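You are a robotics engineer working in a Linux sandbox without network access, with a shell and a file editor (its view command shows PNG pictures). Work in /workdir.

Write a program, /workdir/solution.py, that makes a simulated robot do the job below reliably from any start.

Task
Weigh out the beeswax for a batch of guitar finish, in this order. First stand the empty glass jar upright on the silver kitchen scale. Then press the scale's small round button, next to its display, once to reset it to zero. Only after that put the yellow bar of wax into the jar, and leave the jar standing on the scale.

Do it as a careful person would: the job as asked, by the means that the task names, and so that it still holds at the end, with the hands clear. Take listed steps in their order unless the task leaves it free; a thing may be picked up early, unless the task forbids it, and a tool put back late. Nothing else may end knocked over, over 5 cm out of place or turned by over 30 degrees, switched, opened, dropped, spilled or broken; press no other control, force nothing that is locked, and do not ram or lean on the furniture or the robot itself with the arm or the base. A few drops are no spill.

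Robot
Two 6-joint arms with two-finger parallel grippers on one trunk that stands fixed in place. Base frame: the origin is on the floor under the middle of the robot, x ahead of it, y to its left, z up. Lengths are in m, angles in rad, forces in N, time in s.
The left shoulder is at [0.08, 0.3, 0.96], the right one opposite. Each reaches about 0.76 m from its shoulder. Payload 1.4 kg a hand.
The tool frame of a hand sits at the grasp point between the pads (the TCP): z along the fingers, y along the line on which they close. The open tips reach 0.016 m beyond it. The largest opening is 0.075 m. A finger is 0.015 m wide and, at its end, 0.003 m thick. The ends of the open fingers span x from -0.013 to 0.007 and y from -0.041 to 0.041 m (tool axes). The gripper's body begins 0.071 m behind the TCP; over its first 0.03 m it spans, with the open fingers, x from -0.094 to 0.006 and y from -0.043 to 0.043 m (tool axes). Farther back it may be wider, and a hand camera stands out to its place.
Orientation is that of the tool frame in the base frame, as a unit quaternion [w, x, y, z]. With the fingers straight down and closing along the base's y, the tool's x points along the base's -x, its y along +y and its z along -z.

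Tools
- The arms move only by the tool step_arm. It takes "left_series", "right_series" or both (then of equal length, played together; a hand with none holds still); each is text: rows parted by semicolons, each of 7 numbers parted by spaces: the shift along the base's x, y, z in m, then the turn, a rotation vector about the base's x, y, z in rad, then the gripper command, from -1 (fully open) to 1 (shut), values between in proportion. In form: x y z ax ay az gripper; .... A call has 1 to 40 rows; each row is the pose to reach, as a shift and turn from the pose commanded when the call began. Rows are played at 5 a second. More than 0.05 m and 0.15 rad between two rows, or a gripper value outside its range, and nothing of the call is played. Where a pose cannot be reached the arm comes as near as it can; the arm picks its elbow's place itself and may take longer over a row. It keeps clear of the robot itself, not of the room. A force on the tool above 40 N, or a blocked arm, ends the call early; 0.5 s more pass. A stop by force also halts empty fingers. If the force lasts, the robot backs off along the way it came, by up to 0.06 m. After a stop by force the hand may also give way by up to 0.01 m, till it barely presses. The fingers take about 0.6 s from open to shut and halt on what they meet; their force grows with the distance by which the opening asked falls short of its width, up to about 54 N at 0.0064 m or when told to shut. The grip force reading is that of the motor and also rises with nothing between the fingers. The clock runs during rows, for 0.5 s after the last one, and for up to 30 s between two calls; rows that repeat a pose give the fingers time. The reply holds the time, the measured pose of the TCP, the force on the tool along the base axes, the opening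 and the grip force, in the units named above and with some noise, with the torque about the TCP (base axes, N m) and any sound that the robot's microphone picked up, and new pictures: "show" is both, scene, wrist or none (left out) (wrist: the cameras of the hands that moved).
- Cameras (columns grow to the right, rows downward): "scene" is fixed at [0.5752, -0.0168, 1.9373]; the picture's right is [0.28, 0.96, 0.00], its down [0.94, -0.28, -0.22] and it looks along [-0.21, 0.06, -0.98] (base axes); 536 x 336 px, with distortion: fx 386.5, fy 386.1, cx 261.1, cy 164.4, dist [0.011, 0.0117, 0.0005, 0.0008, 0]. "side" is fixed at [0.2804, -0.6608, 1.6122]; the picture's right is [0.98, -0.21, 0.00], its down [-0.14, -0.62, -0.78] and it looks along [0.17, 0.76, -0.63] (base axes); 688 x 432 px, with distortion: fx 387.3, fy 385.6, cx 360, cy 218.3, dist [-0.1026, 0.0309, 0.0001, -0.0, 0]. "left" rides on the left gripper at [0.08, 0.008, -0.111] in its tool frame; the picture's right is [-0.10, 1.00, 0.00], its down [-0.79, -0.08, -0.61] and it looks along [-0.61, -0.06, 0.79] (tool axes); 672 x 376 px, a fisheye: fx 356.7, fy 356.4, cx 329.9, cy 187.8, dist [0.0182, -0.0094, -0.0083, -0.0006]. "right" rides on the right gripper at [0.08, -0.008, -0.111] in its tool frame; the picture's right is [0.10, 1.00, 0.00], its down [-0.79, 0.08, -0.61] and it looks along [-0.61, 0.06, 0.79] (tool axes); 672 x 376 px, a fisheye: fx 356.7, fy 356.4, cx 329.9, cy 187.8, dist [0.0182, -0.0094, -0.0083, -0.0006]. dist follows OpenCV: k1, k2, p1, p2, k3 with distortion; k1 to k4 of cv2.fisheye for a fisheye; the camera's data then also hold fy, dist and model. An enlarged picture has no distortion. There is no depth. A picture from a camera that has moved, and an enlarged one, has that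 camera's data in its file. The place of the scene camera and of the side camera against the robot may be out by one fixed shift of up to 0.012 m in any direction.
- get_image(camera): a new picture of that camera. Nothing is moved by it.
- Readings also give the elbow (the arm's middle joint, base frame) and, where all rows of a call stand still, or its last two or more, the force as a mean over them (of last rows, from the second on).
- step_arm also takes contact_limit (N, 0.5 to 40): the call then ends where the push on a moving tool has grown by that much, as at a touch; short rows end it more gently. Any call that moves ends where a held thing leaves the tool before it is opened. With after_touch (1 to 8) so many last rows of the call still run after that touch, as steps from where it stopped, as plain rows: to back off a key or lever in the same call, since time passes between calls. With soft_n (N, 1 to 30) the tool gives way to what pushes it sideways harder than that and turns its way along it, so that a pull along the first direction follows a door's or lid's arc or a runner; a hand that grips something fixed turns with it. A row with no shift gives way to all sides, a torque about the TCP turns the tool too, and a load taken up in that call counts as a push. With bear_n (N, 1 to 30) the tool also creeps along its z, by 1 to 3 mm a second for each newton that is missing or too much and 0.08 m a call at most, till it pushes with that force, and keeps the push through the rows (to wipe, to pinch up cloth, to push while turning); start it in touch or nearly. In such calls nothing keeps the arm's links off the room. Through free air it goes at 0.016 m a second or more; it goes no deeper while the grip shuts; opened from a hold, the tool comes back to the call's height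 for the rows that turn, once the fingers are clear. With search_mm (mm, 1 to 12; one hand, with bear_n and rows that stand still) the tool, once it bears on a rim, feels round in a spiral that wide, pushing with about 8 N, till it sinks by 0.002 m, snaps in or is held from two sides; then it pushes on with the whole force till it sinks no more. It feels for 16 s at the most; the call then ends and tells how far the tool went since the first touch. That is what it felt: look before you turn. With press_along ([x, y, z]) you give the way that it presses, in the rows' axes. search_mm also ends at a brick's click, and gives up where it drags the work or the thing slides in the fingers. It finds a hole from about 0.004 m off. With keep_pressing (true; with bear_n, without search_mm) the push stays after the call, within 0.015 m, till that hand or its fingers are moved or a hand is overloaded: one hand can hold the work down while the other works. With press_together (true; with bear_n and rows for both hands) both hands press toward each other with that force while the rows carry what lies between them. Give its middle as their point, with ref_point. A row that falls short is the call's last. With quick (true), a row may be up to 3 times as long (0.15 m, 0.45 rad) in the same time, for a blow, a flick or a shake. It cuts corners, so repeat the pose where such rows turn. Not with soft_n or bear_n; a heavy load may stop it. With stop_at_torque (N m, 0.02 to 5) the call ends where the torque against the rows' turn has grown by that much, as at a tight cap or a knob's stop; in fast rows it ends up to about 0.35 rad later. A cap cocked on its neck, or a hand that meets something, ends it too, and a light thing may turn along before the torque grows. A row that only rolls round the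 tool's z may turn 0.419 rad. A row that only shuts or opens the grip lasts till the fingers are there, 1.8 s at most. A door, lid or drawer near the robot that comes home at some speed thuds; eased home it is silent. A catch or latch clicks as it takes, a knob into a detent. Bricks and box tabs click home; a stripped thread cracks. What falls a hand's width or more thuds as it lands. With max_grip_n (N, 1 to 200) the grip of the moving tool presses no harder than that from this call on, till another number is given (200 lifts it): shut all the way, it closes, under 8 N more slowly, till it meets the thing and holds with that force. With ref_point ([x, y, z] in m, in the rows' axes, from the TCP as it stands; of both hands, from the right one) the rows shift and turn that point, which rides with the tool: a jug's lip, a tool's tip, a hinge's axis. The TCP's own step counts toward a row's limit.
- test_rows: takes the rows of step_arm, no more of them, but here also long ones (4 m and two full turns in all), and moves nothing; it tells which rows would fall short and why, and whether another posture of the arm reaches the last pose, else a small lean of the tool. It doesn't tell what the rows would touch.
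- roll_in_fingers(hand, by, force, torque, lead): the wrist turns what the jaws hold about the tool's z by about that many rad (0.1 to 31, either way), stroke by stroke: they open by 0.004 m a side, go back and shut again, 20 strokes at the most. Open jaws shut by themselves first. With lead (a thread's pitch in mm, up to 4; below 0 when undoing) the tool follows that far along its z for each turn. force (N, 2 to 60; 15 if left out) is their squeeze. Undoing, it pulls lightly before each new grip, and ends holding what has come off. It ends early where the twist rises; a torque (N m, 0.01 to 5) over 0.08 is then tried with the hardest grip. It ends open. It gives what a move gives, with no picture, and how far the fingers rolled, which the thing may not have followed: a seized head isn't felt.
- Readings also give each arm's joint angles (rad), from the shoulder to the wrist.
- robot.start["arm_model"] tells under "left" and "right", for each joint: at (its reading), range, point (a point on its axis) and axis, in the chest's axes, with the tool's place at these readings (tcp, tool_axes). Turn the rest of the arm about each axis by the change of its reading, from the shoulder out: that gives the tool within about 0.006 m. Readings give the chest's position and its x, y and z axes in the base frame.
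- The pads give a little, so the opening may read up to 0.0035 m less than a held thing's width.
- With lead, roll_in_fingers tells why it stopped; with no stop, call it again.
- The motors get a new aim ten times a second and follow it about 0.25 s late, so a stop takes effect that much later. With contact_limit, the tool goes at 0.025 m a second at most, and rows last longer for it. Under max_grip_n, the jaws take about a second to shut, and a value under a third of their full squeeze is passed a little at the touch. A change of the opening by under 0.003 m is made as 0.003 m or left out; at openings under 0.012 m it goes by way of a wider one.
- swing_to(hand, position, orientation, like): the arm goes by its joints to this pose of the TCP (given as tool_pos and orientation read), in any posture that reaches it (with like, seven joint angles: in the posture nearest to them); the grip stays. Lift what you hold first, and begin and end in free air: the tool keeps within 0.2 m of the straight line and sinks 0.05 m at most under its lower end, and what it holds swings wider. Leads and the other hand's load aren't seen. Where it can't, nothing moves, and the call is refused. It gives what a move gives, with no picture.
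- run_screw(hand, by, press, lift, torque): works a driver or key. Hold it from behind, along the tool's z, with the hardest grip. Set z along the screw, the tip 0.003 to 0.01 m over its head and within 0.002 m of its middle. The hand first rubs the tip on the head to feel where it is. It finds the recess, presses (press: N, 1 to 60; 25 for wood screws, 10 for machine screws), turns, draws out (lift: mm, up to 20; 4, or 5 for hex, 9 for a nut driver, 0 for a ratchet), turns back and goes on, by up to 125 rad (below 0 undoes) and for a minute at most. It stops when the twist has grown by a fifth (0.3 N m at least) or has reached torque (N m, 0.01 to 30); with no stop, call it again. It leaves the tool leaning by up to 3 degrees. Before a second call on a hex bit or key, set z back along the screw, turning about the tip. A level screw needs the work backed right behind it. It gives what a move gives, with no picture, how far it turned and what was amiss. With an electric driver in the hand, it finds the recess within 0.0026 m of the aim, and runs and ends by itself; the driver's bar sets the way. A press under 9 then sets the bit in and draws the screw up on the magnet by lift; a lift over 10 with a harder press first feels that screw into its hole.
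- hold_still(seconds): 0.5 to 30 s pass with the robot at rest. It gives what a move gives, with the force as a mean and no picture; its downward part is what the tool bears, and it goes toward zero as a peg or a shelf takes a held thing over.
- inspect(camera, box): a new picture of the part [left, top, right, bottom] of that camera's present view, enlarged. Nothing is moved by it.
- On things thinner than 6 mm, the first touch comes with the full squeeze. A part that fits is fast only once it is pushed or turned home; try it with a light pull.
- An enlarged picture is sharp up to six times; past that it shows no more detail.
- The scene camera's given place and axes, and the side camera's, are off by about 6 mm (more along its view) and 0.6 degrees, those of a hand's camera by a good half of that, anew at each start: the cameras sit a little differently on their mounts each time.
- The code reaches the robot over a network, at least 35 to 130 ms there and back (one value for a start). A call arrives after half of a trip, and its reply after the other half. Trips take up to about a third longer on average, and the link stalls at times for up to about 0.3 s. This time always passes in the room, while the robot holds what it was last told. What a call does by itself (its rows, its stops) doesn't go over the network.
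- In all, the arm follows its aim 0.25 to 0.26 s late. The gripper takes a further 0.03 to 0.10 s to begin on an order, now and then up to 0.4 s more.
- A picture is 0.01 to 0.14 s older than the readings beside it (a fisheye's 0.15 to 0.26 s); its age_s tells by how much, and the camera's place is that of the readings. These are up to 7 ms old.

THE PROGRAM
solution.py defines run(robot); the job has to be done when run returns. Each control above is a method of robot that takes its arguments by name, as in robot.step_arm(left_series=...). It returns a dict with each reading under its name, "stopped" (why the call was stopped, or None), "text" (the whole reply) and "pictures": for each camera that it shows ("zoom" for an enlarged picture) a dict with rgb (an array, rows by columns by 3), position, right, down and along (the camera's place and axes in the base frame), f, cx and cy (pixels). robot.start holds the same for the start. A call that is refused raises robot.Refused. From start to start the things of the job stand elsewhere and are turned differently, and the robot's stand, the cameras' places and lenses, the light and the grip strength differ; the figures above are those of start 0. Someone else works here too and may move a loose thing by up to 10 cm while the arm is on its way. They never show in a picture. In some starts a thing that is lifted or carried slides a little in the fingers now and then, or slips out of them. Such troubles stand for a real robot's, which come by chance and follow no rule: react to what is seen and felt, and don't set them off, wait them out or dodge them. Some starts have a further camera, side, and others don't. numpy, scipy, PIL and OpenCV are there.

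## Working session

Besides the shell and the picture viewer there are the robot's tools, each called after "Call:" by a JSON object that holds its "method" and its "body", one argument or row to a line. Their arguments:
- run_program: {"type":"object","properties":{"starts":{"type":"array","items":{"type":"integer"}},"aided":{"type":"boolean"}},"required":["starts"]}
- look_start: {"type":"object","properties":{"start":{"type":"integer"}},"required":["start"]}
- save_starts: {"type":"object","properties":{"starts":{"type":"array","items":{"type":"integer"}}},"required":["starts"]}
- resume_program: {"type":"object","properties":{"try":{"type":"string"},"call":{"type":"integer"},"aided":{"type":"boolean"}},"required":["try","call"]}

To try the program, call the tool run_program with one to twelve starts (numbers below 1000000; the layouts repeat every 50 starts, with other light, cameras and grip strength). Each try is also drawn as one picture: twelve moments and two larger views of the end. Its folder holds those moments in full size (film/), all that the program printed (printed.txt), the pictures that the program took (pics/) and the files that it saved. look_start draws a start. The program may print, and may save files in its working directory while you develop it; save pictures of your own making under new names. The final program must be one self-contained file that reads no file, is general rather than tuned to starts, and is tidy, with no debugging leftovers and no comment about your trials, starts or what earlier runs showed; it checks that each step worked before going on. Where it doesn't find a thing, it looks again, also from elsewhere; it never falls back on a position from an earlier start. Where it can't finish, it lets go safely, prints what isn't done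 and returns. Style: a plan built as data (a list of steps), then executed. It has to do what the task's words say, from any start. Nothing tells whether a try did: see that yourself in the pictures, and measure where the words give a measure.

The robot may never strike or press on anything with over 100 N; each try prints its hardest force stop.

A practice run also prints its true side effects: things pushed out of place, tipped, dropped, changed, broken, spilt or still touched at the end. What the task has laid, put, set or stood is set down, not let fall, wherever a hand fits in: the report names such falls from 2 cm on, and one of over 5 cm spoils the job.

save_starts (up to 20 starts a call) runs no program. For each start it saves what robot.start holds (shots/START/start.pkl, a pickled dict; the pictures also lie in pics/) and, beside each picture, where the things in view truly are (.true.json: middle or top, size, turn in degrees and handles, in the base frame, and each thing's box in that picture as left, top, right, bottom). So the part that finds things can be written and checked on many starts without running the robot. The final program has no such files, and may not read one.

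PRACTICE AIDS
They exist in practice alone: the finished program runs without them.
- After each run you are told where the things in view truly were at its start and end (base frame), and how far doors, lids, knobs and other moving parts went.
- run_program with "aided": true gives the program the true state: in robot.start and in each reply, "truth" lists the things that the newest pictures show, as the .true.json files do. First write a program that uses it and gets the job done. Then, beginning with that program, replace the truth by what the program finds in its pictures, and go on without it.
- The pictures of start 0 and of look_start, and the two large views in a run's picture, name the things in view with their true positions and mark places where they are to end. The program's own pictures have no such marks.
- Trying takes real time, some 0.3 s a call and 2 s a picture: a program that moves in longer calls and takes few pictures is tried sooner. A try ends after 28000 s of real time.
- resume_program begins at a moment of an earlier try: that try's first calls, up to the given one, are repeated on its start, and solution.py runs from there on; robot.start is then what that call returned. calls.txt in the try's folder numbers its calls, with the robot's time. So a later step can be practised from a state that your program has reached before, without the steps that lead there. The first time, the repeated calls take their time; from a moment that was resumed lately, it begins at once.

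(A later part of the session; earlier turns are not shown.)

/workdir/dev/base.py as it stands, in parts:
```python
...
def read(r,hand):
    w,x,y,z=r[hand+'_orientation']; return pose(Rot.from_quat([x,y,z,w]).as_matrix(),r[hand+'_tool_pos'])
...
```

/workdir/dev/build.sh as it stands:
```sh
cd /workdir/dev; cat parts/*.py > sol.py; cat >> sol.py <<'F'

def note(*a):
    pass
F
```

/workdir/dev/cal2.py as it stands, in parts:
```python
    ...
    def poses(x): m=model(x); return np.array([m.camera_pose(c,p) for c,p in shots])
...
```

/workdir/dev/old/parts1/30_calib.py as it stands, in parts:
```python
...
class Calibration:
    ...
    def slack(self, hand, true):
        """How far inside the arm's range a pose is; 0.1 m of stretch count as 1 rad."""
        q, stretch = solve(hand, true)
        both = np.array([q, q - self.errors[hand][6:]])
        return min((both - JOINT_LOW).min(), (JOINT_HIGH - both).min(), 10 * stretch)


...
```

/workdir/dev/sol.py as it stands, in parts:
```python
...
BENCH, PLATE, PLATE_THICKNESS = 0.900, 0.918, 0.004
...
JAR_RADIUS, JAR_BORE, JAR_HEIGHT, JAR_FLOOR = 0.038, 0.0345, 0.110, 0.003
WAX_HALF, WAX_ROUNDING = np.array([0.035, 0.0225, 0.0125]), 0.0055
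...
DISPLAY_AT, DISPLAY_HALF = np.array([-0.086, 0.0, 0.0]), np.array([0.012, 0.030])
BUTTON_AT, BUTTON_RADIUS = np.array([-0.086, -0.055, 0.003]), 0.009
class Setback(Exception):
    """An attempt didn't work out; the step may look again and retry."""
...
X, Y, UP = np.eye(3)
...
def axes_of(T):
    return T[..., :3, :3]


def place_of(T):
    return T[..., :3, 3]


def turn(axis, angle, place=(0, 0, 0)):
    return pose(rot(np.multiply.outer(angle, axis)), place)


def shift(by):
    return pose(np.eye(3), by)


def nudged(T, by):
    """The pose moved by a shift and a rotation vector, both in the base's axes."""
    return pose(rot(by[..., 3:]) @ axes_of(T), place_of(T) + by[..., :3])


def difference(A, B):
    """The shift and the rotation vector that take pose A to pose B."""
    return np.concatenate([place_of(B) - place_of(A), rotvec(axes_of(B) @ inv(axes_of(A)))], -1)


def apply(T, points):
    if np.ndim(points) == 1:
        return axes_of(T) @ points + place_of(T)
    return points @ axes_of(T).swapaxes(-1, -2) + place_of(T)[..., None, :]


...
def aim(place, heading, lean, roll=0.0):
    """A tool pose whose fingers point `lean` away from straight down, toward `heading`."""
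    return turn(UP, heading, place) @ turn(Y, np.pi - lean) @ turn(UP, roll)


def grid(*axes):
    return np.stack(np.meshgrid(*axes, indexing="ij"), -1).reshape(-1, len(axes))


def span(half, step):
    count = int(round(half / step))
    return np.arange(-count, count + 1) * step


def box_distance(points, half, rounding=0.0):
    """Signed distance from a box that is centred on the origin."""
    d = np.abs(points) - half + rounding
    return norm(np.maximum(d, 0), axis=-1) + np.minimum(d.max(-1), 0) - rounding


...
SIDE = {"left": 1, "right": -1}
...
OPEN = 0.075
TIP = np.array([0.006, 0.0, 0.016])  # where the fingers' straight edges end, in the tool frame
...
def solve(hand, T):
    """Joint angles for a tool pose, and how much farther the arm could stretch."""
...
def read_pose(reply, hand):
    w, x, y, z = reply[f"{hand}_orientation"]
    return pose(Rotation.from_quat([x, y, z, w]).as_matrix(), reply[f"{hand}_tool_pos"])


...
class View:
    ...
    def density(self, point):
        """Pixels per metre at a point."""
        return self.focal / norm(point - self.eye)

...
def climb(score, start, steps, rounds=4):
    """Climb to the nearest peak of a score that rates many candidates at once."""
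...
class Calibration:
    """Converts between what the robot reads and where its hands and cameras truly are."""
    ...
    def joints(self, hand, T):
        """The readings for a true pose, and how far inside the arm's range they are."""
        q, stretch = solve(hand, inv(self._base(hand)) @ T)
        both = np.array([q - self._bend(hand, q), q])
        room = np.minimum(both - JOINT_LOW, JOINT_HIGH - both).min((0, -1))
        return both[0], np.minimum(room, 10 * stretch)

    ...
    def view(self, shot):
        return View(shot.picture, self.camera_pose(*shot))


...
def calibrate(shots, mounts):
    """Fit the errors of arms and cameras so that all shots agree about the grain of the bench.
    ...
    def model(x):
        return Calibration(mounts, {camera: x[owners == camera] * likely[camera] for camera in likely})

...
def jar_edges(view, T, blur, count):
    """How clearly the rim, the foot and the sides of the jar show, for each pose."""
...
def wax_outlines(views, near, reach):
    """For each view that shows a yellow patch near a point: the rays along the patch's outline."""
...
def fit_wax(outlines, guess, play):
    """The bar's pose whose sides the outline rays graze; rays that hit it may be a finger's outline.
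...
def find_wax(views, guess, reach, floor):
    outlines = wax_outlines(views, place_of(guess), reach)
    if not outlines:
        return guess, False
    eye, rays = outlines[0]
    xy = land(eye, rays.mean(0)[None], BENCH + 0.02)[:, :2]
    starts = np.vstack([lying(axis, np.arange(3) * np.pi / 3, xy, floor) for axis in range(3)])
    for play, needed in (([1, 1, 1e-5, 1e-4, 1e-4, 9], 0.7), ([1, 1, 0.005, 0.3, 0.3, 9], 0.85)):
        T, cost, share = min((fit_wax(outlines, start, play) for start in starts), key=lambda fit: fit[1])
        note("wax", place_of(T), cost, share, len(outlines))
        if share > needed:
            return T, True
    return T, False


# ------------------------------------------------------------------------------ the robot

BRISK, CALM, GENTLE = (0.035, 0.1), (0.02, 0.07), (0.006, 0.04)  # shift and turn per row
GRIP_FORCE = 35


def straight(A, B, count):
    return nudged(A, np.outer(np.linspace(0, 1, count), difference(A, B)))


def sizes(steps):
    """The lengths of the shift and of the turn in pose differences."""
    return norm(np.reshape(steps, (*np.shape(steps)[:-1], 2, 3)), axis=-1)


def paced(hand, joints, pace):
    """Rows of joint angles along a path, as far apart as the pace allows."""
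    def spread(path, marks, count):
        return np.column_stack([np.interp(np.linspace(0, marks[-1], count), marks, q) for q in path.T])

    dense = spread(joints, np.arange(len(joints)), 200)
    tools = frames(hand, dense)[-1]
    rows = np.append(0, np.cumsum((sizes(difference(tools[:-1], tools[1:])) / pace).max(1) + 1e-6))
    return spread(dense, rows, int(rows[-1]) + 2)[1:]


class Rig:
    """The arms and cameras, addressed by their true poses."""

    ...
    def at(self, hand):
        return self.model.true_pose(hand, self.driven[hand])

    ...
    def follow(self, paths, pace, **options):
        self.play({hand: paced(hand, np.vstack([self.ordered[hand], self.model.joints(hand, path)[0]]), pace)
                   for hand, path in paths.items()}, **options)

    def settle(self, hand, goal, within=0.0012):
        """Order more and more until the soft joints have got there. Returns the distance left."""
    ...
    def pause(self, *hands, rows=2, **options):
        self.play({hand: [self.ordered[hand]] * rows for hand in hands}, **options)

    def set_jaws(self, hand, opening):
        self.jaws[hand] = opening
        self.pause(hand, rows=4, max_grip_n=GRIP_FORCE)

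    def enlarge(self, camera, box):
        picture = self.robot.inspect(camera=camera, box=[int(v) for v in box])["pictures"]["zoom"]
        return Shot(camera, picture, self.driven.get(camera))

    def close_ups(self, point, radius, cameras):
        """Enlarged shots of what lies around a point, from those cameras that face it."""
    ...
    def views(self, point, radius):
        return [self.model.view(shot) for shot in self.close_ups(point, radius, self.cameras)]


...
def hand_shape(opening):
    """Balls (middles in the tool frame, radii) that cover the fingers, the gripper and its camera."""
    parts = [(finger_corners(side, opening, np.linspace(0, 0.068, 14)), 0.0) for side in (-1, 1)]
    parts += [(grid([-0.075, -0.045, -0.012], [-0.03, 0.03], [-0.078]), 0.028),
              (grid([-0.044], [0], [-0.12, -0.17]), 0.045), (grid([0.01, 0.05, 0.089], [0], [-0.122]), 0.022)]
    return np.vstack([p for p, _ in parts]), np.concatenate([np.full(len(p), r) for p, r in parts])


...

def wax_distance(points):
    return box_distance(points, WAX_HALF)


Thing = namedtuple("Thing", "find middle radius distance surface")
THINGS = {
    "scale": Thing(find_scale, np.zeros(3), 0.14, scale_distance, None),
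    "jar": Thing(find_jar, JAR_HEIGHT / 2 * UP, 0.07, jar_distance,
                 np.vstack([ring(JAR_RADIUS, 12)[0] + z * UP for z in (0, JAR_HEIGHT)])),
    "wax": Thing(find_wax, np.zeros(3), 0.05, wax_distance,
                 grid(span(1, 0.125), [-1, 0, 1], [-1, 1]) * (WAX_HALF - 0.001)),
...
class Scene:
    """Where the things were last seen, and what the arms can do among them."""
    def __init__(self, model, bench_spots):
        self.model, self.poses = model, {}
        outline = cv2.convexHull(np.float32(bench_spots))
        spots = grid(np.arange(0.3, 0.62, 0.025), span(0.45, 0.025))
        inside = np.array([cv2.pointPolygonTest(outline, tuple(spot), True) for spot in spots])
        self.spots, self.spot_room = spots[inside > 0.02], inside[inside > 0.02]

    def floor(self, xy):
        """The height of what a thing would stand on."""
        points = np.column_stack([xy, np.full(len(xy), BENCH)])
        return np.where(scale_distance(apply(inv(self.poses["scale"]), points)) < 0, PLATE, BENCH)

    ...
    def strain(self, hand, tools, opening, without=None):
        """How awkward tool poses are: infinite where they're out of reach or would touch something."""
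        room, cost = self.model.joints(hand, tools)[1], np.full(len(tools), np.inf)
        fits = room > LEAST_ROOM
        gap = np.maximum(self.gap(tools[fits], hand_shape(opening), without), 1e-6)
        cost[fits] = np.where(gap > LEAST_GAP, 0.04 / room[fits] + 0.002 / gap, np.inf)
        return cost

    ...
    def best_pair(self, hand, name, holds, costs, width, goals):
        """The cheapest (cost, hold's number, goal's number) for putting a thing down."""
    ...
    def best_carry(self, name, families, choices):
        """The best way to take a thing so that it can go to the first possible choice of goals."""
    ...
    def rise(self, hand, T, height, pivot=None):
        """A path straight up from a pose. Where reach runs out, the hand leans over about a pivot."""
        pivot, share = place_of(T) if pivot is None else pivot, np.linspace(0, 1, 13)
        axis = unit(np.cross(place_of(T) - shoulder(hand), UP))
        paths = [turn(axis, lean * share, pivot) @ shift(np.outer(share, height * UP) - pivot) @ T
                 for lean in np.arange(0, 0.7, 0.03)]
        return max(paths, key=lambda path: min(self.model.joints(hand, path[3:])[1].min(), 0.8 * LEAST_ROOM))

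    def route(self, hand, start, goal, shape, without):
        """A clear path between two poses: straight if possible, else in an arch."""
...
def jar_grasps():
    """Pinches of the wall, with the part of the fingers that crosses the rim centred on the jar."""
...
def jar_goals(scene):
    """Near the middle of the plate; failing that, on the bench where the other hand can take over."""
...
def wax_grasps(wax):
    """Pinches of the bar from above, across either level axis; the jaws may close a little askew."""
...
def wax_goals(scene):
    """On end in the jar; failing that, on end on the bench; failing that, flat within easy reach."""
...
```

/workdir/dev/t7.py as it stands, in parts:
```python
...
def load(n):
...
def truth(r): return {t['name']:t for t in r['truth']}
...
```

```bash
cd /workdir/dev; python3 - <<'E'
import re
p='parts/40_find.py'; s=open(p).read()
s=s.replace('''        if share > needed:
            return T, True
    return T, False
''','''        if share > needed:
            alike = [T] + [T @ turn(axis, np.pi) for axis in np.eye(3)]
            return max(alike, key=lambda T: np.sum(axes_of(T) * axes_of(guess))), True
    return T, False


def follow_jar(views, guess, tool):
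    """The pose of the jar in a hand, where it may have slid down or swung about the pinch."""
    def score(blur, count):
        def rate(moves):
            T = nudged(guess, np.pad(moves, ((0, 0), (0, 1))))
            return np.mean([jar_edges(view, T, blur * view.density(place_of(tool)), count) for view in views], 0)
        return rate

    slide, swing = grid(span(0.016, 0.002), span(0.6, 0.04)).T
    slid = tool @ turn(Y, swing) @ inv(tool) @ guess @ shift(np.outer(slide, UP))
    moves = difference(guess, slid)[:, :5]
    best = moves[score(0.0015, 6)(moves).argmax()]
    for blur, steps in ((0.001, [0.002] * 3 + [0.02] * 2), (0.0005, [0.001] * 3 + [0.01] * 2)):
        best, clarity = climb(score(blur, 12), best, steps, 2)
    note("follow jar", best, clarity)
    return nudged(guess, np.append(best, 0)), clarity > 0.15


def follow_wax(views, guess, tool):
    """The pose of the bar in a hand."""
    outlines = wax_outlines(views, place_of(guess), 0)
    if not outlines:
        return guess, False
    T, cost, share = fit_wax(outlines, guess, [0.01] * 3 + [0.2] * 3)
    note("follow wax", difference(guess, T), cost, share, len(outlines))
    return T, share > 0.4
''')
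open(p,'w').write(s)
p='parts/60_plan.py'; s=open(p).read()
s=s.replace('"find middle radius distance surface"','"find follow middle radius distance surface"')
s=s.replace('Thing(find_scale, ','Thing(find_scale, None, ').replace('Thing(find_jar, ','Thing(find_jar, follow_jar, ').replace('Thing(find_wax, ','Thing(find_wax, follow_wax, ')
s=s.replace('''def wax_distance(points):
    return box_distance(points, WAX_HALF)''','''def wax_distance(points):
    return box_distance(points, WAX_HALF - 0.0005)''')
s=s.replace('''        self.spots, self.spot_room = spots[inside > 0.02], inside[inside > 0.02]''','''        safe = (inside > 0.02) & (norm(spots[:, None] - bench_spots, axis=2).min(1) < 0.05)
        self.spots, self.spot_room = spots[safe], inside[safe]''')
open(p,'w').write(s)
p='parts/50_rig.py'; s=open(p).read()
s=s.replace('''        return [self.model.view(shot) for shot in self.close_ups(point, radius, self.cameras)]''','''        shots = self.close_ups(point, radius, self.cameras)
        note("shots", shots)
        return [self.model.view(shot) for shot in shots]''')
open(p,'w').write(s)
E
cat > parts/70_job.py <<'E'
# ------------------------------------------------------------------------------ the job

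# Tool poses of the left hand as (x, y, z, heading, lean, roll); the right hand mirrors them.
ASIDE = (0.20, 0.42, 1.08, 0.7, 0.35, 0.0)
WATCHING = (0.24, 0.40, 1.08, -0.6, 0.6, 0.0)
SURVEY = [(0.36, 0.21, 1.11, -1.2, 0.8, -1.5), (0.49, 0.32, 1.10, -0.8, 1.0, -1.4),
          (0.52, 0.23, 1.10, -0.5, 0.9, -1.4), (0.45, 0.18, 1.08, -0.4, 0.45, 0.0),
          (0.40, 0.20, 1.09, 0.8, 0.9, 0.6), (0.50, 0.20, 1.09, 0.6, 0.9, 0.7),
          (0.33, 0.26, 1.13, 0.2, 0.8, 1.5), (0.52, 0.34, 1.11, -0.5, 0.7, 1.4),
          (0.50, 0.31, 1.13, -0.7, 0.9, 1.2), (0.36, 0.28, 1.08, -0.3, 0.55, 0.0)]

Load = namedtuple("Load", "hand name hold width")


def stance(hand, x, y, z, heading, lean, roll):
    return aim((x, SIDE[hand] * y, z), SIDE[hand] * heading, lean, SIDE[hand] * roll)


class Job:
    def __init__(self, robot):
        self.rig, self.scene, self.load = Rig(robot), None, None

    # -- looking

    def take_stance(self, numbers):
        self.rig.follow({hand: stance(hand, *numbers)[None] for hand in SIDE}, BRISK)
        self.rig.pause(*SIDE)

    def survey(self):
        rig, shots = self.rig, []
        rig.follow({hand: shift([max(1.03 - rig.at(hand)[2, 3], 0) * UP]) @ rig.at(hand) for hand in SIDE}, BRISK)
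        self.take_stance(ASIDE)
        for camera in sorted(set(rig.cameras) - set(SIDE)):
            for point in grid([0.48, 0.78], [-0.25, 0.05, 0.35], [BENCH]):
                shots += rig.close_ups(point, 0.17, [camera])
        for numbers in SURVEY:
            self.take_stance(numbers)
            shots += [rig.enlarge(hand, [115, 0, 555, 300]) for hand in SIDE]
        self.take_stance(WATCHING)
        rig.model, bench_spots = calibrate(shots, rig.model.mounts)
        note("model", dict(rig.model.errors), rig.model.mounts, bench_spots)
        self.scene = Scene(rig.model, bench_spots)

    def spot(self, name, guess, reach):
        """Look for a thing within reach of a guess, and note its pose if it clearly shows."""
        thing = THINGS[name]
        views = self.rig.views(apply(guess, thing.middle), thing.radius + reach)
        T, clear = thing.find(views, guess, reach, self.scene.floor) if views else (guess, False)
        note("spot", name, guess, reach, T, clear)
        if clear and reach > 0.03:
            return self.spot(name, T, 0.015)
        if clear:
            self.scene.poses[name] = T
        return clear

    def glance(self, name):
        """Look for a thing where it was last seen, and around there."""
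        return any(self.spot(name, self.scene.poses[name], reach) for reach in (0.015, 0.12))

    def search(self, name):
        """With the arms drawn back: look all over the bench, if need be from several viewpoints."""
        if name in self.scene.poses and self.glance(name):
            return
        for numbers in (WATCHING, SURVEY[-1], SURVEY[4], ASIDE):
            self.take_stance(numbers)
            if any(self.spot(name, shift((0.55, y, BENCH)), 0.22) for y in THINGS[name].haunts):
                return self.take_stance(WATCHING)
        raise Setback(f"the {name} is nowhere to be seen")

    def confirm(self, name):
        """Look at a thing again, and give the attempt up if it has been moved."""
        before = self.scene.poses[name]
        if not self.glance(name) or (sizes(difference(before, self.scene.poses[name])) > (0.008, 0.15)).any():
            raise Setback(f"the {name} isn't where it was")

    def check_load(self):
        """Make sure that the load is still held, and measure how it sits in the fingers."""
        hand, name, hold, width = self.load
        if not width - 0.007 < self.rig.opening(hand) < width + 0.004:
            raise Setback(f"the {name} isn't properly held")
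        thing, tool = THINGS[name], self.rig.at(hand)
        T = tool @ inv(hold)
        T, clear = thing.follow(self.rig.views(apply(T, thing.middle), thing.radius + 0.01), T, tool)
        note("held", name, tool @ inv(hold), tool, T, clear)
        if not clear:
            raise Setback(f"the {name} doesn't show in the hand")
        self.load = self.load._replace(hold=inv(T) @ tool)

    # -- moving

    def travel(self, hand, goal):
        shape, name = hand_shape(self.rig.jaws[hand] if self.load is None else self.load.width), None
        if self.load:
            name, surface = self.load.name, apply(inv(self.load.hold), THINGS[self.load.name].surface)
            shape = np.vstack([shape[0], surface]), np.append(shape[1], np.zeros(len(surface)))
        self.rig.follow({hand: self.scene.route(hand, self.rig.at(hand), goal, shape, name)},
                        CALM if self.load else BRISK)

    def descend(self, hand, path):
        """Go down a path that `Scene.rise` gave, stopping on the way to take up the joints' slack."""
        for part in np.array_split(path[-2::-1], min(int(np.ptp(path[:, 2, 3]) / 0.02) + 1, 4)):
            self.rig.follow({hand: part}, GENTLE)
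            left = self.rig.settle(hand, part[-1])
            if left > 0.005:
                raise Setback("something is in the hand's way")

    def pick(self, name, families, choices):
        rig, scene = self.rig, self.scene
        carry = scene.best_carry(name, families, choices)
        hand = carry.hand
        note("carry", carry)
        rig.jaws[hand] = carry.opening
        for height in (0.09, 0.04):
            path = scene.rise(hand, scene.poses[name] @ carry.take, height)
            self.travel(hand, path[-1])
            rig.settle(hand, path[-1], 0.003)
            self.confirm(name)
        self.descend(hand, scene.rise(hand, scene.poses[name] @ carry.take, 0.04))
        self.load = Load(hand, name, carry.hold, carry.width)
        rig.set_jaws(hand, 0)
        self.check_load()
        path = scene.rise(hand, rig.at(hand), 0.038)
        rig.follow({hand: path}, GENTLE)
        rig.settle(hand, path[-1], 0.003)

    def way_down(self, choices):
        """The best path for setting the load down as it now sits, and how wide to open there."""
        hand, name, hold, width = self.load
        for goals in choices:
            cost, _, number = self.scene.best_pair(hand, name, hold[None], np.zeros(1), width, goals)
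            if np.isfinite(cost):
                goal = goals.poses[number]
                hover = goals.hover or PLATE + JAR_HEIGHT + WAX_HALF[0] + 0.016 - goal[2, 3]
                note("goal", goal, cost)
                return self.scene.rise(hand, goal @ hold, hover), min(width + goals.release, OPEN)
        raise Setback(f"the {name} can't be put down as it is held")

    def put(self, choices, target):
        rig, hand = self.rig, self.load.hand
        for _ in range(4):
            self.check_load()
            path, opening = self.way_down(choices(self.scene))
            near = (sizes(difference(rig.at(hand), path[-1])) < (0.012, 0.2)).all()
            self.travel(hand, path[-1])
            rig.settle(hand, path[-1], 0.002)
            if near:
                break
            self.glance(target)
        self.descend(hand, path)
        self.check_load()
        self.scene.poses[self.load.name] = path[0] @ inv(self.load.hold)
        rig.set_jaws(hand, opening)
        self.load = None

    def withdraw(self):
        rig, scene = self.rig, self.scene
        if self.load:
            hand, name, hold, width = self.load
            T = rig.at(hand) @ inv(hold)
            lowest = apply(T, THINGS[name].surface)[:, 2].min()
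            rig.follow({hand: scene.rise(hand, rig.at(hand), scene.floor(T[None, :2, 3])[0] - lowest)}, GENTLE)
            rig.set_jaws(hand, min(width + 0.02, OPEN))
            self.load = None
        for hand in SIDE:
            home = stance(hand, *WATCHING)
            if norm(place_of(home) - place_of(rig.at(hand))) > 0.03:
                rig.follow({hand: scene.rise(hand, rig.at(hand), 0.055)}, GENTLE)
                self.travel(hand, home)
                rig.pause(hand)

    # -- the steps

    def find_things(self):
        for name in THINGS:
            self.search(name)

    def move_jar(self):
        self.pick("jar", jar_grasps(), jar_goals(self.scene))
        self.put(jar_goals, "scale")

    def move_wax(self):
        self.pick("wax", wax_grasps(self.scene.poses["wax"]), wax_goals(self.scene))
        self.put(wax_goals, "jar")

    def press_button(self):
        rig, scene = self.rig, self.scene
        heading, lean = grid(span(np.pi, 0.2), np.arange(0.3, 1.0, 0.05)).T
        presses = aim(BUTTON_AT, heading, lean) @ shift(-TIP + 0.011 * X)
        costs = {hand: scene.strain(hand, shift(0.004 * UP) @ scene.poses["scale"] @ presses, 0) + lean for hand in SIDE}
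        hand = min(SIDE, key=lambda h: costs[h].min())
        press = presses[costs[hand].argmin()]
        rig.jaws[hand] = 0
        path = scene.rise(hand, scene.poses["scale"] @ press, 0.04)
        self.travel(hand, path[-1])
        rig.settle(hand, path[-1], 0.003)
        self.confirm("scale")
        touch = scene.poses["scale"] @ press
        self.descend(hand, scene.rise(hand, shift(0.005 * UP) @ touch, 0.035))
        for depth in np.arange(-0.002, 0.0141, 0.002):
            rig.follow({hand: shift([-depth * UP]) @ touch}, GENTLE)
            note("press", depth, difference(touch, rig.at(hand)))
            rig.close_ups(place_of(touch), 0.08, ["scene"])
        rig.follow({hand: shift([0.01 * UP]) @ touch}, GENTLE)
        self.pressed = True

    # -- the checks

    def calibrated(self):
        return self.scene is not None

    def jar_on_scale(self):
        self.find_things()
        self.display()
        return norm(place_of(self.scene.poses["jar"]) - place_of(self.scene.poses["scale"])) < 0.035

    def display(self):
        self.rig.views(apply(self.scene.poses["scale"], DISPLAY_AT), 0.05)
        note("display", self.scene.poses["scale"])

    def tared(self):
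        self.display()
        return hasattr(self, "pressed")

    def wax_in_jar(self):
        self.display()
        self.search("jar")
        if norm(self.scene.poses["wax"][:2, 3] - self.scene.poses["jar"][:2, 3]) < JAR_BORE:
            return True
        self.search("wax")
        return False


Step = namedtuple("Step", "name act done attempts")
PLAN = [
    Step("calibrate arms and cameras", Job.survey, Job.calibrated, 2),
    Step("stand the jar on the scale", Job.move_jar, Job.jar_on_scale, 3),
    Step("zero the scale", Job.press_button, Job.tared, 2),
    Step("put the wax into the jar", Job.move_wax, Job.wax_in_jar, 4),
]


def carry_out(step, job, refused):
    for _ in range(step.attempts):
        if step.done(job):
            return True
        try:
            step.act(job)
        except (Setback, refused) as why:
            print(f"{step.name}: {why}")
            note("setback", str(why))
        job.withdraw()
    return step.done(job)


def run(robot):
    job = Job(robot)
    for number, step in enumerate(PLAN):
        note("step", step.name)
        if not carry_out(step, job, robot.Refused):
            print("Not done:", "; ".join(left.name for left in PLAN[number:]))
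            return
    print("Done: the wax is in the jar, which stands on the zeroed scale.")
E
python3 - <<'E'
p='/workdir/dev/parts/60_plan.py'; s=open(p).read()
s=s.replace('"find follow middle radius distance surface"','"find follow haunts middle radius distance surface"')
s=s.replace('find_scale, None, ','find_scale, None, (0, -0.25, 0.25), ').replace('follow_jar, ','follow_jar, (0.25, 0, -0.25), ').replace('follow_wax, ','follow_wax, (-0.25, 0, 0.25), ')
open(p,'w').write(s)
E
cat > devlog.py <<'E'
"""Development harness: logs the program's notes and the truth to files."""
import pickle,numpy as np,time,traceback
import sol
np.set_printoptions(precision=1,suppress=True,linewidth=220)
NAMES=dict(scale='kitchen scale',jar='brush jar',wax='beeswax bar')
class Spy:
    def __init__(s,robot): s.r=robot; s.start=robot.start; s.Refused=robot.Refused; s.truth={}; s.n=0
    def __getattr__(s,k):
        def f(**kw):
            s.n+=1; r=getattr(s.r,k)(**kw)
            for t in r.get('truth',None) or []: s.truth[t['name']]=t
            return r
        return f
def short(T): return f"{sol.place_of(T)*1000}"
def run(robot,main=None):
    spy=Spy(robot); f=open('log.txt','w'); pk=open('log.pkl','wb')
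    def note(kind,*a):
        if kind=='call':
            r,orders,opt=a; s=f"t={r['clock']}"
            for h in orders:
                T=sol.read_pose(r,h); e=(sol.solve(h,T)[0]-orders[h][-1])*1000
                s+=f" {h[0]} n{len(orders[h])} {short(T)} dq{e} F{np.array(r.get(h+'_mean force',r[h+'_wrist_force']))} w{r[h+'_grip_width']*1000:.1f} g{r[h+'_finger_force']}"
            extra={k:v for k,v in r.items() if not k.startswith(('left','right','chest')) and k not in('clock','text','pictures','truth','stopped')}
            s+=f" {opt or ''} {r['stopped'] or ''} {extra or ''}"
            a=({k:v for k,v in r.items() if k!='pictures'},orders,opt)
        elif kind=='shots': s=' '.join(x.camera for x in a[0]); a=([tuple(x) for x in a[0]],)
        elif kind in('spot','held'):
            t=spy.truth.get(NAMES[a[0]]); T=a[3]; mid=sol.apply(T,sol.THINGS[a[0]].middle)
            s=f"{a[0]} {a[2] if kind=='spot' else ''} {'ok' if a[4] else 'NO'} at {mid*1000} moved {sol.difference(a[1],T)*([1000]*3+[57.3]*3)} up {np.degrees(np.arccos(np.abs(T[2,:3]).max().clip(0,1))):.1f}"
            if t: s+=f" | err {(mid-t['centre'])*1000} tilt {t.get('tilt')} foot {t.get('foot_top_z')}"
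        elif kind=='carry': s=f"{a[0].hand} cost {a[0].cost:.1f} w {a[0].width}"; a=(tuple(a[0]),)
        elif kind=='goal': s=f"{short(a[0])} {a[1:]}"
        elif kind=='press': s=f"{a[0]*1000:.1f} {a[1]*1000} {spy.truth.get('kitchen scale tare button',{}).get('now')}"
        elif kind in('model',): s=''
        elif kind=='display': s=str(a[1:])
        elif kind=='calibration': s=f"{a[0]} {a[1]:.2f}"
        else:
            with np.printoptions(precision=3): s=' '.join(str(np.round(x,3) if isinstance(x,float) else x) for x in a)
            if kind=='settle': s=str(a[0])
        print(f"[{spy.n}] {kind} {s}",file=f,flush=True); pickle.dump((kind,spy.n,a,dict(spy.truth)),pk); pk.flush()
    sol.note=note
    pickle.dump(('start',0,(robot.start,),{}),pk)
    try: (main or sol.run)(spy)
    except Exception: traceback.print_exc(file=f); f.flush(); raise
E
sh build.sh; cat > /workdir/solution.py <<'E'
import sys; sys.path.insert(0,'/workdir/dev')
from devlog import run
E
python3 -c "import devlog"; python3 p1.py 28
```

```text
== 28
   jar l tier 2 cost 4.3 w 0.007 skew 0.00 [0.511 0.298 1.008] lean 0.95 hd -0.33 camup -0.8 -> [ 0.605 -0.013  1.026] lean 0.95 hd -0.33 camup -0.8 gap 87.6  0.3s
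   wax r tier 1 cost 8.3 w 0.070 skew 0.00 [ 0.637 -0.286  0.919] lean 0.80 hd 0.02 camup -0.7 -> [ 0.523 -0.311  0.919] lean 0.80 hd 1.40 camup -0.7 gap 3.6  2.3s
   wax r tier 2 cost 3.0 w 0.045 skew 0.00 [ 0.513 -0.298  0.923] lean 0.88 hd -0.17 camup -0.8 -> [ 0.571 -0.285  0.947] lean 0.69 hd 1.22 camup 0.6 gap 28.2  8.4s
   wax r tier 3 cost 9.0 w 0.025 skew 0.00 [ 0.576 -0.275  0.973] lean 0.80 hd -0.35 camup -0.7 -> [ 0.598 -0.044  1.019] lean 0.80 hd 0.52 camup -0.7 gap 4.1 fall 25 8.0s
```

Call:
{"method": "run_program", "body": {
  "starts": [0],
  "aided": true
}}

```text
start 0: the program ran to its end; ended at 85 s after 110 calls; force stops 0; side effects: none; picture: runs/008_start0/film.png
truly, at the start (base frame, m): brush jar middle [0.494, 0.294, 0.955], turned 92.0 degrees; kitchen scale middle [0.544, -0.006, 0.909], turned -105.0 degrees; kitchen scale tare button middle [0.447, -0.036, 0.919], slid to -0.0 (shut 0.0, open 0.002); beeswax bar middle [0.48, -0.313, 0.912], turned -92.0 degrees; pencil middle [0.68, 0.207, 0.904], turned -82.0 degrees; try square middle [0.712, 0.483, 0.908], turned -88.0 degrees; eraser middle [0.7, 0.35, 0.906], turned -70.0 degrees
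truly, at the end (base frame, m): brush jar middle [0.494, 0.294, 0.955], turned 92.0 degrees; kitchen scale middle [0.544, -0.006, 0.909], turned -105.0 degrees; kitchen scale tare button middle [0.447, -0.036, 0.919], slid to -0.0 (shut 0.0, open 0.002); beeswax bar middle [0.48, -0.313, 0.912], turned -92.0 degrees; try square middle [0.712, 0.483, 0.908], turned -88.0 degrees
truly, parts that move: kitchen scale tare button slides from 0 (shut) to 2 (open) mm: -0 at the start, -0 to -0 on the way, -0 at the end
calibrate arms and cameras: a move ended early (left hand out of reach, approached as far as the arm can)
calibrate arms and cameras: a move ended early (left hand out of reach, approached as far as the arm can)
Not done: calibrate arms and cameras; stand the jar on the scale; zero the scale; put the wax into the jar
```

```bash
cd /workdir; cut -c1-330 runs/008_start0/log.txt | head -32
```

```text
[0] step calibrate arms and cameras
[1] call t=1.6 l n5 [ 305.3  300.3 1028.5] dq[-1.7 14.1  0.8  1.2  0.  -1.7] F[-3.8 -1.  -4.2] w75.0 g0.1 r n5 [ 303.3 -297.9 1028.5] dq[ 1.   1.  13.9 -4.9 -0.  -1. ] F[-3.3 -0.1 -4.9] w75.0 g0.0   
[2] call t=3.9 l n8 [ 198.8  419.6 1080.9] dq[ 3.4 -4.7  3.8  0.8  8.   5.2] F[2.6 0.1 2.1] w75.0 g0.0 r n8 [ 200.1 -420.7 1082. ] dq[-0.8  2.3 -4.9  1.6  1.5 -1.6] F[0.3 1.5 0.4] w75.0 g0.0   
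[3] call t=4.9 l n2 [ 198.8  419.6 1080.9] dq[ 5.2 -5.2  4.2  0.3 10.8  8.4] F[1.8 0.1 2.3] w75.0 g0.0 r n2 [ 200.1 -420.7 1082. ] dq[-0.8  2.3 -4.9  1.6  1.5 -1.6] F[0.9 1.  1.4] w75.0 g0.1   
[15] call t=8.6 l n11 [ 356.1  213.3 1110.8] dq[-11.1  -7.9  11.9   8.1   7.  -13.7] F[-0.5  0.8  0.8] w75.0 g0.0 r n11 [ 357.9 -211.9 1111.2] dq[ -5.1  -0.7   2.2   7.5   8.5 -11.2] F[-5.8  1.7 -5.5] w75.0 g0.1   
[16] call t=9.6 l n2 [ 356.1  213.4 1110.7] dq[-10.3  -5.5   8.3  12.    9.5 -14.7] F[-2.5 -0.1 -1.5] w75.0 g0.0 r n2 [ 357.9 -211.9 1111.1] dq[ -5.   -2.    3.9   5.4   8.4 -12.6] F[-2.7  0.7 -1.9] w75.0 g0.1   
[19] call t=11.4 l n5 [ 486.9  319.1 1104.9] dq[  0.3  -4.1  -0.4  11.3   7.1 -11.7] F[4.  2.5 3.3] w75.0 g0.1 r n5 [ 487.2 -319.2 1104.9] dq[ 0.8 -3.7 -1.7 11.3  9.9 -9.5] F[ 2.3 -1.6  2.5] w75.0 g0.1   
[20] call t=12.4 l n2 [ 487.2  319.1 1104.9] dq[  0.6  -5.1   1.6   7.2   7.5 -10.1] F[ 0.5 -0.2  0.9] w75.0 g0.0 r n2 [ 487.6 -319.2 1105. ] dq[ 1.2 -2.1 -4.2 11.8 10.1 -9. ] F[-1.   0.9 -0.2] w75.0 g0.1   
[23] call t=14.0 l n4 [ 519.7  230.1 1103.7] dq[-3.7 11.1 -9.6 10.5 -9.9 -4.8] F[6.  0.8 3.9] w75.0 g0.2 r n4 [ 519.3 -226.9 1103.5] dq[ 6.4  7.1 -5.   7.   1.4  0.9] F[ 0.8 -0.8 -0.3] w75.0 g0.0   
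[24] call t=15.0 l n2 [ 519.7  230.  1103.6] dq[ -4.   12.9 -11.9  12.8 -12.   -6.7] F[4.3 1.  2.7] w75.0 g0.0 r n2 [ 519.2 -226.8 1103.5] dq[ 6.6  6.7 -4.5  6.9  1.6  1.1] F[ 2.2 -0.2  0.6] w75.0 g0.1   
[27] call t=18.6 l n14 [ 448.5  180.6 1085.9] dq[-1.3 -7.1  4.5 -1.5 -0.4  6.1] F[-7.6  3.3 -7.3] w75.0 g0.1 r n14 [ 448.9 -180.7 1086.7] dq[-1.9 -3.2 -4.7  3.8 -1.1  3.7] F[-7.8 -3.5 -7.2] w75.0 g0.2   
[28] call t=19.5 l n2 [ 448.5  180.6 1086.1] dq[-2.2 -9.5  7.6 -4.4 -2.5  5.8] F[-4.6  1.9 -4. ] w75.0 g0.0 r n2 [ 449.  -180.7 1086.9] dq[-1.9 -4.8 -2.7  1.5 -0.9  3.7] F[-2.9 -1.9 -2.3] w75.0 g0.0   
[31] call t=22.3 l n10 [ 402.   199.8 1089.9] dq[ -4.2  15.2  -8.5   0.2 -10.2  -3.2] F[-1.6  2.7 -2.6] w75.0 g0.1 r n10 [ 401.4 -199.5 1091.9] dq[-1.3  6.1 -3.3 -6.6 -7.7 -7.6] F[3.8 2.3 2.5] w75.0 g0.0   
[32] call t=23.3 l n2 [ 401.9  199.6 1089.9] dq[ -3.4  14.7  -7.8  -0.5 -10.1  -4.9] F[ 1.4 -0.7  0.1] w75.0 g0.1 r n2 [ 401.4 -199.5 1091.8] dq[-1.3  6.  -2.7 -7.1 -7.7 -7.6] F[3.  2.  2.1] w75.0 g0.2   
[35] call t=24.7 l n3 [ 495.5  202.4 1095.6] dq[  1.7 -14.2  19.2   0.9   3.1   4.3] F[-6.8  4.8 -6.3] w75.0 g0.1 r n3 [ 494.3 -203.  1098.6] dq[  1.9 -16.9  11.2  10.3   4.2   5.8] F[-8.9 -4.7 -5.9] w75.0 g0.0   
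[36] call t=25.6 l n2 [ 495.8  202.9 1095.7] dq[  0.5 -15.9  22.1  -2.9   3.4   4.1] F[-5.5  3.1 -4. ] w75.0 g0.1 r n2 [ 494.4 -202.9 1099. ] dq[  2.2 -17.9  11.9   8.5   4.7   5. ] F[-4.4 -2.5 -3.2] w75.0 g0.1   
[39] call t=28.8 l n12 [ 331.6  261.9 1132.8] dq[-5.9  9.  -6.8  0.4  5.4  3.7] F[ 2.1 -1.   3.5] w75.0 g0.0 r n12 [ 331.6 -261.5 1133.9] dq[-6.1  6.8 -9.1 -0.9  2.1  2.9] F[2.2 0.5 2.4] w75.0 g0.1   
[40] call t=29.8 l n2 [ 331.6  261.9 1132.8] dq[-5.9  9.  -6.8  0.4  5.4  3.7] F[ 1.4 -0.7  2.3] w75.0 g0.0 r n2 [ 331.5 -261.  1133.8] dq[ -4.9   8.4 -11.    1.8   0.7   2.3] F[1.6 0.6 2.4] w75.0 g0.1   
[43] call t=32.2 l n8 [ 515.9  339.9 1113.8] dq[  3.  -12.3  17.3  -2.8  12.9   7.5] F[-7.  -2.  -5.4] w75.0 g0.1 r n8 [ 517.  -339.8 1113.5] dq[ 2.  -7.2 12.2 -1.3  9.   4.5] F[-1.9  1.  -2. ] w75.0 g0.0   
[44] call t=33.2 l n2 [ 517.2  340.1 1114.3] dq[ 4.  -9.6 14.  -5.8 15.6  8.4] F[-5.2 -1.4 -3.8] w75.0 g0.0 r n2 [ 517.1 -339.8 1113.5] dq[ 2.  -6.8 11.8 -1.2  9.   4.5] F[-3.   0.9 -2.2] w75.0 g0.0   
[47] call t=34.6 l n3 [ 500.5  309.5 1131.5] dq[ 2.   5.6  3.5 -2.8  5.9 -6.5] F[5.7 2.2 4.4] w75.0 g0.0 r n3 [ 500.2 -309.9 1132.8] dq[  0.1  12.7 -14.   15.3   3.6  -8.6] F[ 4.4 -1.1  3.6] w75.0 g0.0   
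[48] call t=35.6 l n2 [ 500.5  309.4 1131.4] dq[ 2.4  7.9 -0.5  1.8  6.5 -7.4] F[2.  0.2 1.6] w75.0 g0.1 r n2 [ 500.2 -309.8 1132.8] dq[ -0.2  14.3 -16.6  18.3   2.3  -9. ] F[ 3.2 -0.8  3.4] w75.0 g0.1   
[51] call t=39.5 l n16 [ 362.9  281.4 1081.5] dq[ -6.1   8.5  -2.   -6.3  -4.2 -11.2] F[4.1 1.8 2.5] w75.0 g0.1 r n16 [ 363.7 -280.6 1083.7] dq[-6.1  9.4 -9.8 -4.8 -8.6 -9.5] F[ 4.1 -0.6  5. ] w75.0 g0.1   
[52] call t=40.5 l n2 [ 362.9  280.4 1081.5] dq[ -3.5   8.8  -2.2  -6.3  -5.3 -10.3] F[2.  0.9 1.2] w75.0 g0.0 r n2 [ 363.6 -280.9 1083.6] dq[ -7.2  10.7 -11.3  -2.6  -8.9 -10.6] F[ 2.6 -0.4  2.5] w75.0 g0.1   
[55] call t=42.5 l n6 [ 260.4  394.2 1077.9] dq[132.   19.3  -5.6 -96.6  75.9 186.3] F[1.6 1.  1.2] w75.0 g0.1 r n6 [ 258.7 -393.3 1078.1] dq[130.8   9.2   1.2 -96.8  76.  183.4] F[ 1.7 -0.5  2.3] w75.0 g0.0   
[55] setback a move ended early (left hand out of reach, approached as far as the arm can)
[56] call t=43.3 l n1 [ 259.8  394.  1078. ] dq[-3.1 -1.8  0.8  1.6 -0.2 -1.8] F[2.8 0.1 2.9] w75.0 g0.1 r n1 [ 258.4 -392.7 1077.2] dq[-0.3 -1.1  4.2 -1.   0.6  0.5] F[ 1.8 -1.4  2.6] w75.0 g0.1   
[57] call t=46.5 l n13 [ 198.4  416.  1081.2] dq[ -0.1 -12.3   6.3   6.7 -14.5  -9.6] F[-1.3 -0.8 -1.9] w75.0 g0.0 r n13 [ 199.3 -416.7 1080.8] dq[ -0.1  -9.3   6.6   3.3 -13.8  -5.3] F[ 0.4 -1.2  3.9] w75.0 g0.2   
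[58] call t=47.5 l n2 [ 198.3  416.2 1081.2] dq[ -1.4 -12.1   6.2   6.6 -15.  -10.8] F[0.4 0.  0.7] w75.0 g0.0 r n2 [ 199.2 -416.7 1080.8] dq[ -0.7  -9.7   6.9   3.3 -13.5  -3.3] F[ 1.  -0.5  2.1] w75.0 g0.0   
[70] call t=51.2 l n11 [ 353.4  208.8 1111.1] dq[  0.2 -30.1  38.9 -15.7   5.1  10.3] F[-2.   0.8 -1.9] w75.0 g0.1 r n11 [ 355.6 -209.7 1111.9] dq[ -1.6 -21.2  25.7 -12.    3.9   2.4] F[-5.3  1.2 -4.7] w75.0 g0.0   
[71] call t=52.2 l n2 [ 353.4  208.8 1111.1] dq[  0.2 -30.1  38.9 -15.7   5.1  10.3] F[-2.8 -0.6 -2.5] w75.0 g0.0 r n2 [ 355.6 -209.7 1111.9] dq[ -1.6 -21.2  25.7 -12.    3.9   2.4] F[-3.1  0.6 -2.8] w75.0 g0.0   
[74] call t=54.0 l n5 [ 486.3  314.3 1103.6] dq[  8.8 -29.1  48.5 -37.4   5.5  16.2] F[-6.3 -3.5 -4.1] w75.0 g0.0 r n5 [ 485.7 -316.2 1102.2] dq[  4.1 -22.8  42.2 -24.7   4.6   7.6] F[-5.7  4.2 -3.8] w75.0 g0.1   
```

```bash
cd /workdir/dev; python3 - <<'E'
from sol import *
np.set_printoptions(precision=2,suppress=True)
m=Calibration({})
for c in [ASIDE,WATCHING,(.25,.27,1.08,-.3,.5,0),(.25,.28,1.08,-.35,.5,0),(.24,.27,1.08,-.4,.45,0),(.26,.28,1.08,-.35,.45,0),(.25,.26,1.08,-.4,.45,0)]+SURVEY: print(c,*m.joints('left',stance('left',*c)))
E
```

```text
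(0.2, 0.42, 1.08, 0.7, 0.35, 0.0) [-0.71 -0.39  1.72  1.46  1.57 -0.01] 0.07390164467110583
(0.24, 0.4, 1.08, -0.6, 0.6, 0.0) [-0.79 -0.28  1.67  1.62  0.98 -1.35] -0.08541050662355687
(0.25, 0.27, 1.08, -0.3, 0.5, 0) [ 0.12 -0.5   1.81  1.33  1.48 -0.16] 0.20264659428375054
(0.25, 0.28, 1.08, -0.35, 0.5, 0) [ 0.04 -0.5   1.8   1.35  1.42 -0.28] 0.1887069659909959
(0.24, 0.27, 1.08, -0.4, 0.45, 0) [ 0.11 -0.48  1.78  1.4   1.45 -0.26] 0.13588369751318607
(0.26, 0.28, 1.08, -0.35, 0.45, 0) [ 0.05 -0.42  1.75  1.37  1.44 -0.27] 0.16631657244893638
(0.25, 0.26, 1.08, -0.4, 0.45, 0) [ 0.17 -0.45  1.77  1.37  1.47 -0.21] 0.16124155211625135
(0.36, 0.21, 1.11, -1.2, 0.8, -1.5) [-0.12  0.07  1.42  1.39  0.8   0.29] 0.14864736910202092
(0.49, 0.32, 1.1, -0.8, 1.0, -1.4) [-0.38  0.34  1.25  1.01  0.67  0.48] 0.5289636893132685
(0.52, 0.23, 1.1, -0.5, 0.9, -1.4) [-0.08  0.18  1.46  0.68  1.13  1.02] 0.8558907635401132
(0.45, 0.18, 1.08, -0.4, 0.45, 0.0) [ 0.29  0.36  0.98  1.33  1.52 -0.1 ] 0.201712188046125
(0.4, 0.2, 1.09, 0.8, 0.9, 0.6) [0.6  0.25 1.23 1.44 2.46 0.7 ] 0.09237430705469518
(0.5, 0.2, 1.09, 0.6, 0.9, 0.7) [0.47 0.44 1.02 1.13 2.33 0.15] 0.38772779169172933
(0.33, 0.26, 1.13, 0.2, 0.8, 1.5) [ 0.58 -0.39  1.77  1.11  2.1  -0.9 ] 0.4184260769087682
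(0.52, 0.34, 1.11, -0.5, 0.7, 1.4) [-0.14  0.2   1.25  1.08  1.17 -1.92] 0.13808732770335963
(0.5, 0.31, 1.13, -0.7, 0.9, 1.2) [-0.17  0.07  1.41  0.97  0.92 -1.84] 0.22077278524593824
(0.36, 0.28, 1.08, -0.3, 0.55, 0.0) [ 0.02 -0.16  1.61  1.15  1.43 -0.24] 0.3818997786686922
```

```bash
cd /workdir/dev; sed -i 's/^WATCHING = .*/WATCHING = (0.25, 0.28, 1.08, -0.35, 0.5, 0.0)/' parts/70_job.py; sh build.sh
```

```text
(no output)
```

Call:
{"method": "run_program", "body": {
  "starts": [0,2],
  "aided": true
}}

```text
start 0: the program ran to its end; ended at 126 s after 185 calls; force stops 0; side effects: none; picture: runs/009_start0/film.png
truly, at the start (base frame, m): brush jar middle [0.494, 0.294, 0.955], turned 92.0 degrees; kitchen scale middle [0.544, -0.006, 0.909], turned -105.0 degrees; kitchen scale tare button middle [0.447, -0.036, 0.919], slid to -0.0 (shut 0.0, open 0.002); beeswax bar middle [0.48, -0.313, 0.912], turned -92.0 degrees; pencil middle [0.68, 0.207, 0.904], turned -82.0 degrees; try square middle [0.712, 0.483, 0.908], turned -88.0 degrees; eraser middle [0.7, 0.35, 0.906], turned -70.0 degrees
truly, at the end (base frame, m): brush jar middle [0.535, -0.011, 0.973], turned 58.0 degrees; kitchen scale middle [0.544, -0.006, 0.909], turned -105.0 degrees; kitchen scale tare button middle [0.447, -0.036, 0.919], slid to -0.0 (shut 0.0, open 0.002); beeswax bar middle [0.48, -0.313, 0.912], turned -92.0 degrees
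truly, parts that move: kitchen scale tare button slides from 0 (shut) to 2 (open) mm: -0 at the start, -0 to -0 on the way, -0 at the end
zero the scale: the way is blocked
zero the scale: the way is blocked
Not done: zero the scale; put the wax into the jar

start 2: the program ran to its end; ended at 303 s after 396 calls; force stops 0; side effects: none; picture: runs/009_start2/film.png
truly, at the start (base frame, m): brush jar middle [0.379, 0.192, 0.955], turned 19.0 degrees; kitchen scale middle [0.475, -0.049, 0.909], turned -95.0 degrees; kitchen scale tare button middle [0.384, -0.096, 0.919], slid to -0.0 (shut 0.0, open 0.002); beeswax bar middle [0.37, -0.27, 0.912], turned 177.0 degrees; pencil middle [0.63, 0.207, 0.904], turned -82.0 degrees; eraser middle [0.65, 0.35, 0.906], turned -70.0 degrees; try square middle [0.662, 0.483, 0.908], turned -88.0 degrees
truly, at the end (base frame, m): brush jar middle [0.475, -0.051, 0.973], turned 20.0 degrees; kitchen scale middle [0.475, -0.049, 0.909], turned -95.0 degrees; kitchen scale tare button middle [0.384, -0.096, 0.919], slid to -0.0 (shut 0.0, open 0.002); beeswax bar middle [0.473, -0.052, 0.957], turned 177.0 degrees; pencil middle [0.63, 0.207, 0.904], turned -82.0 degrees; eraser middle [0.65, 0.35, 0.906], turned -70.0 degrees; try square middle [0.662, 0.483, 0.908], turned -88.0 degrees
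truly, parts that move: kitchen scale tare button slides from 0 (shut) to 2 (open) mm: -0 at the start, -0 to 1.5 on the way, -0 at the end
Done: the wax is in the jar, which stands on the zeroed scale.
```

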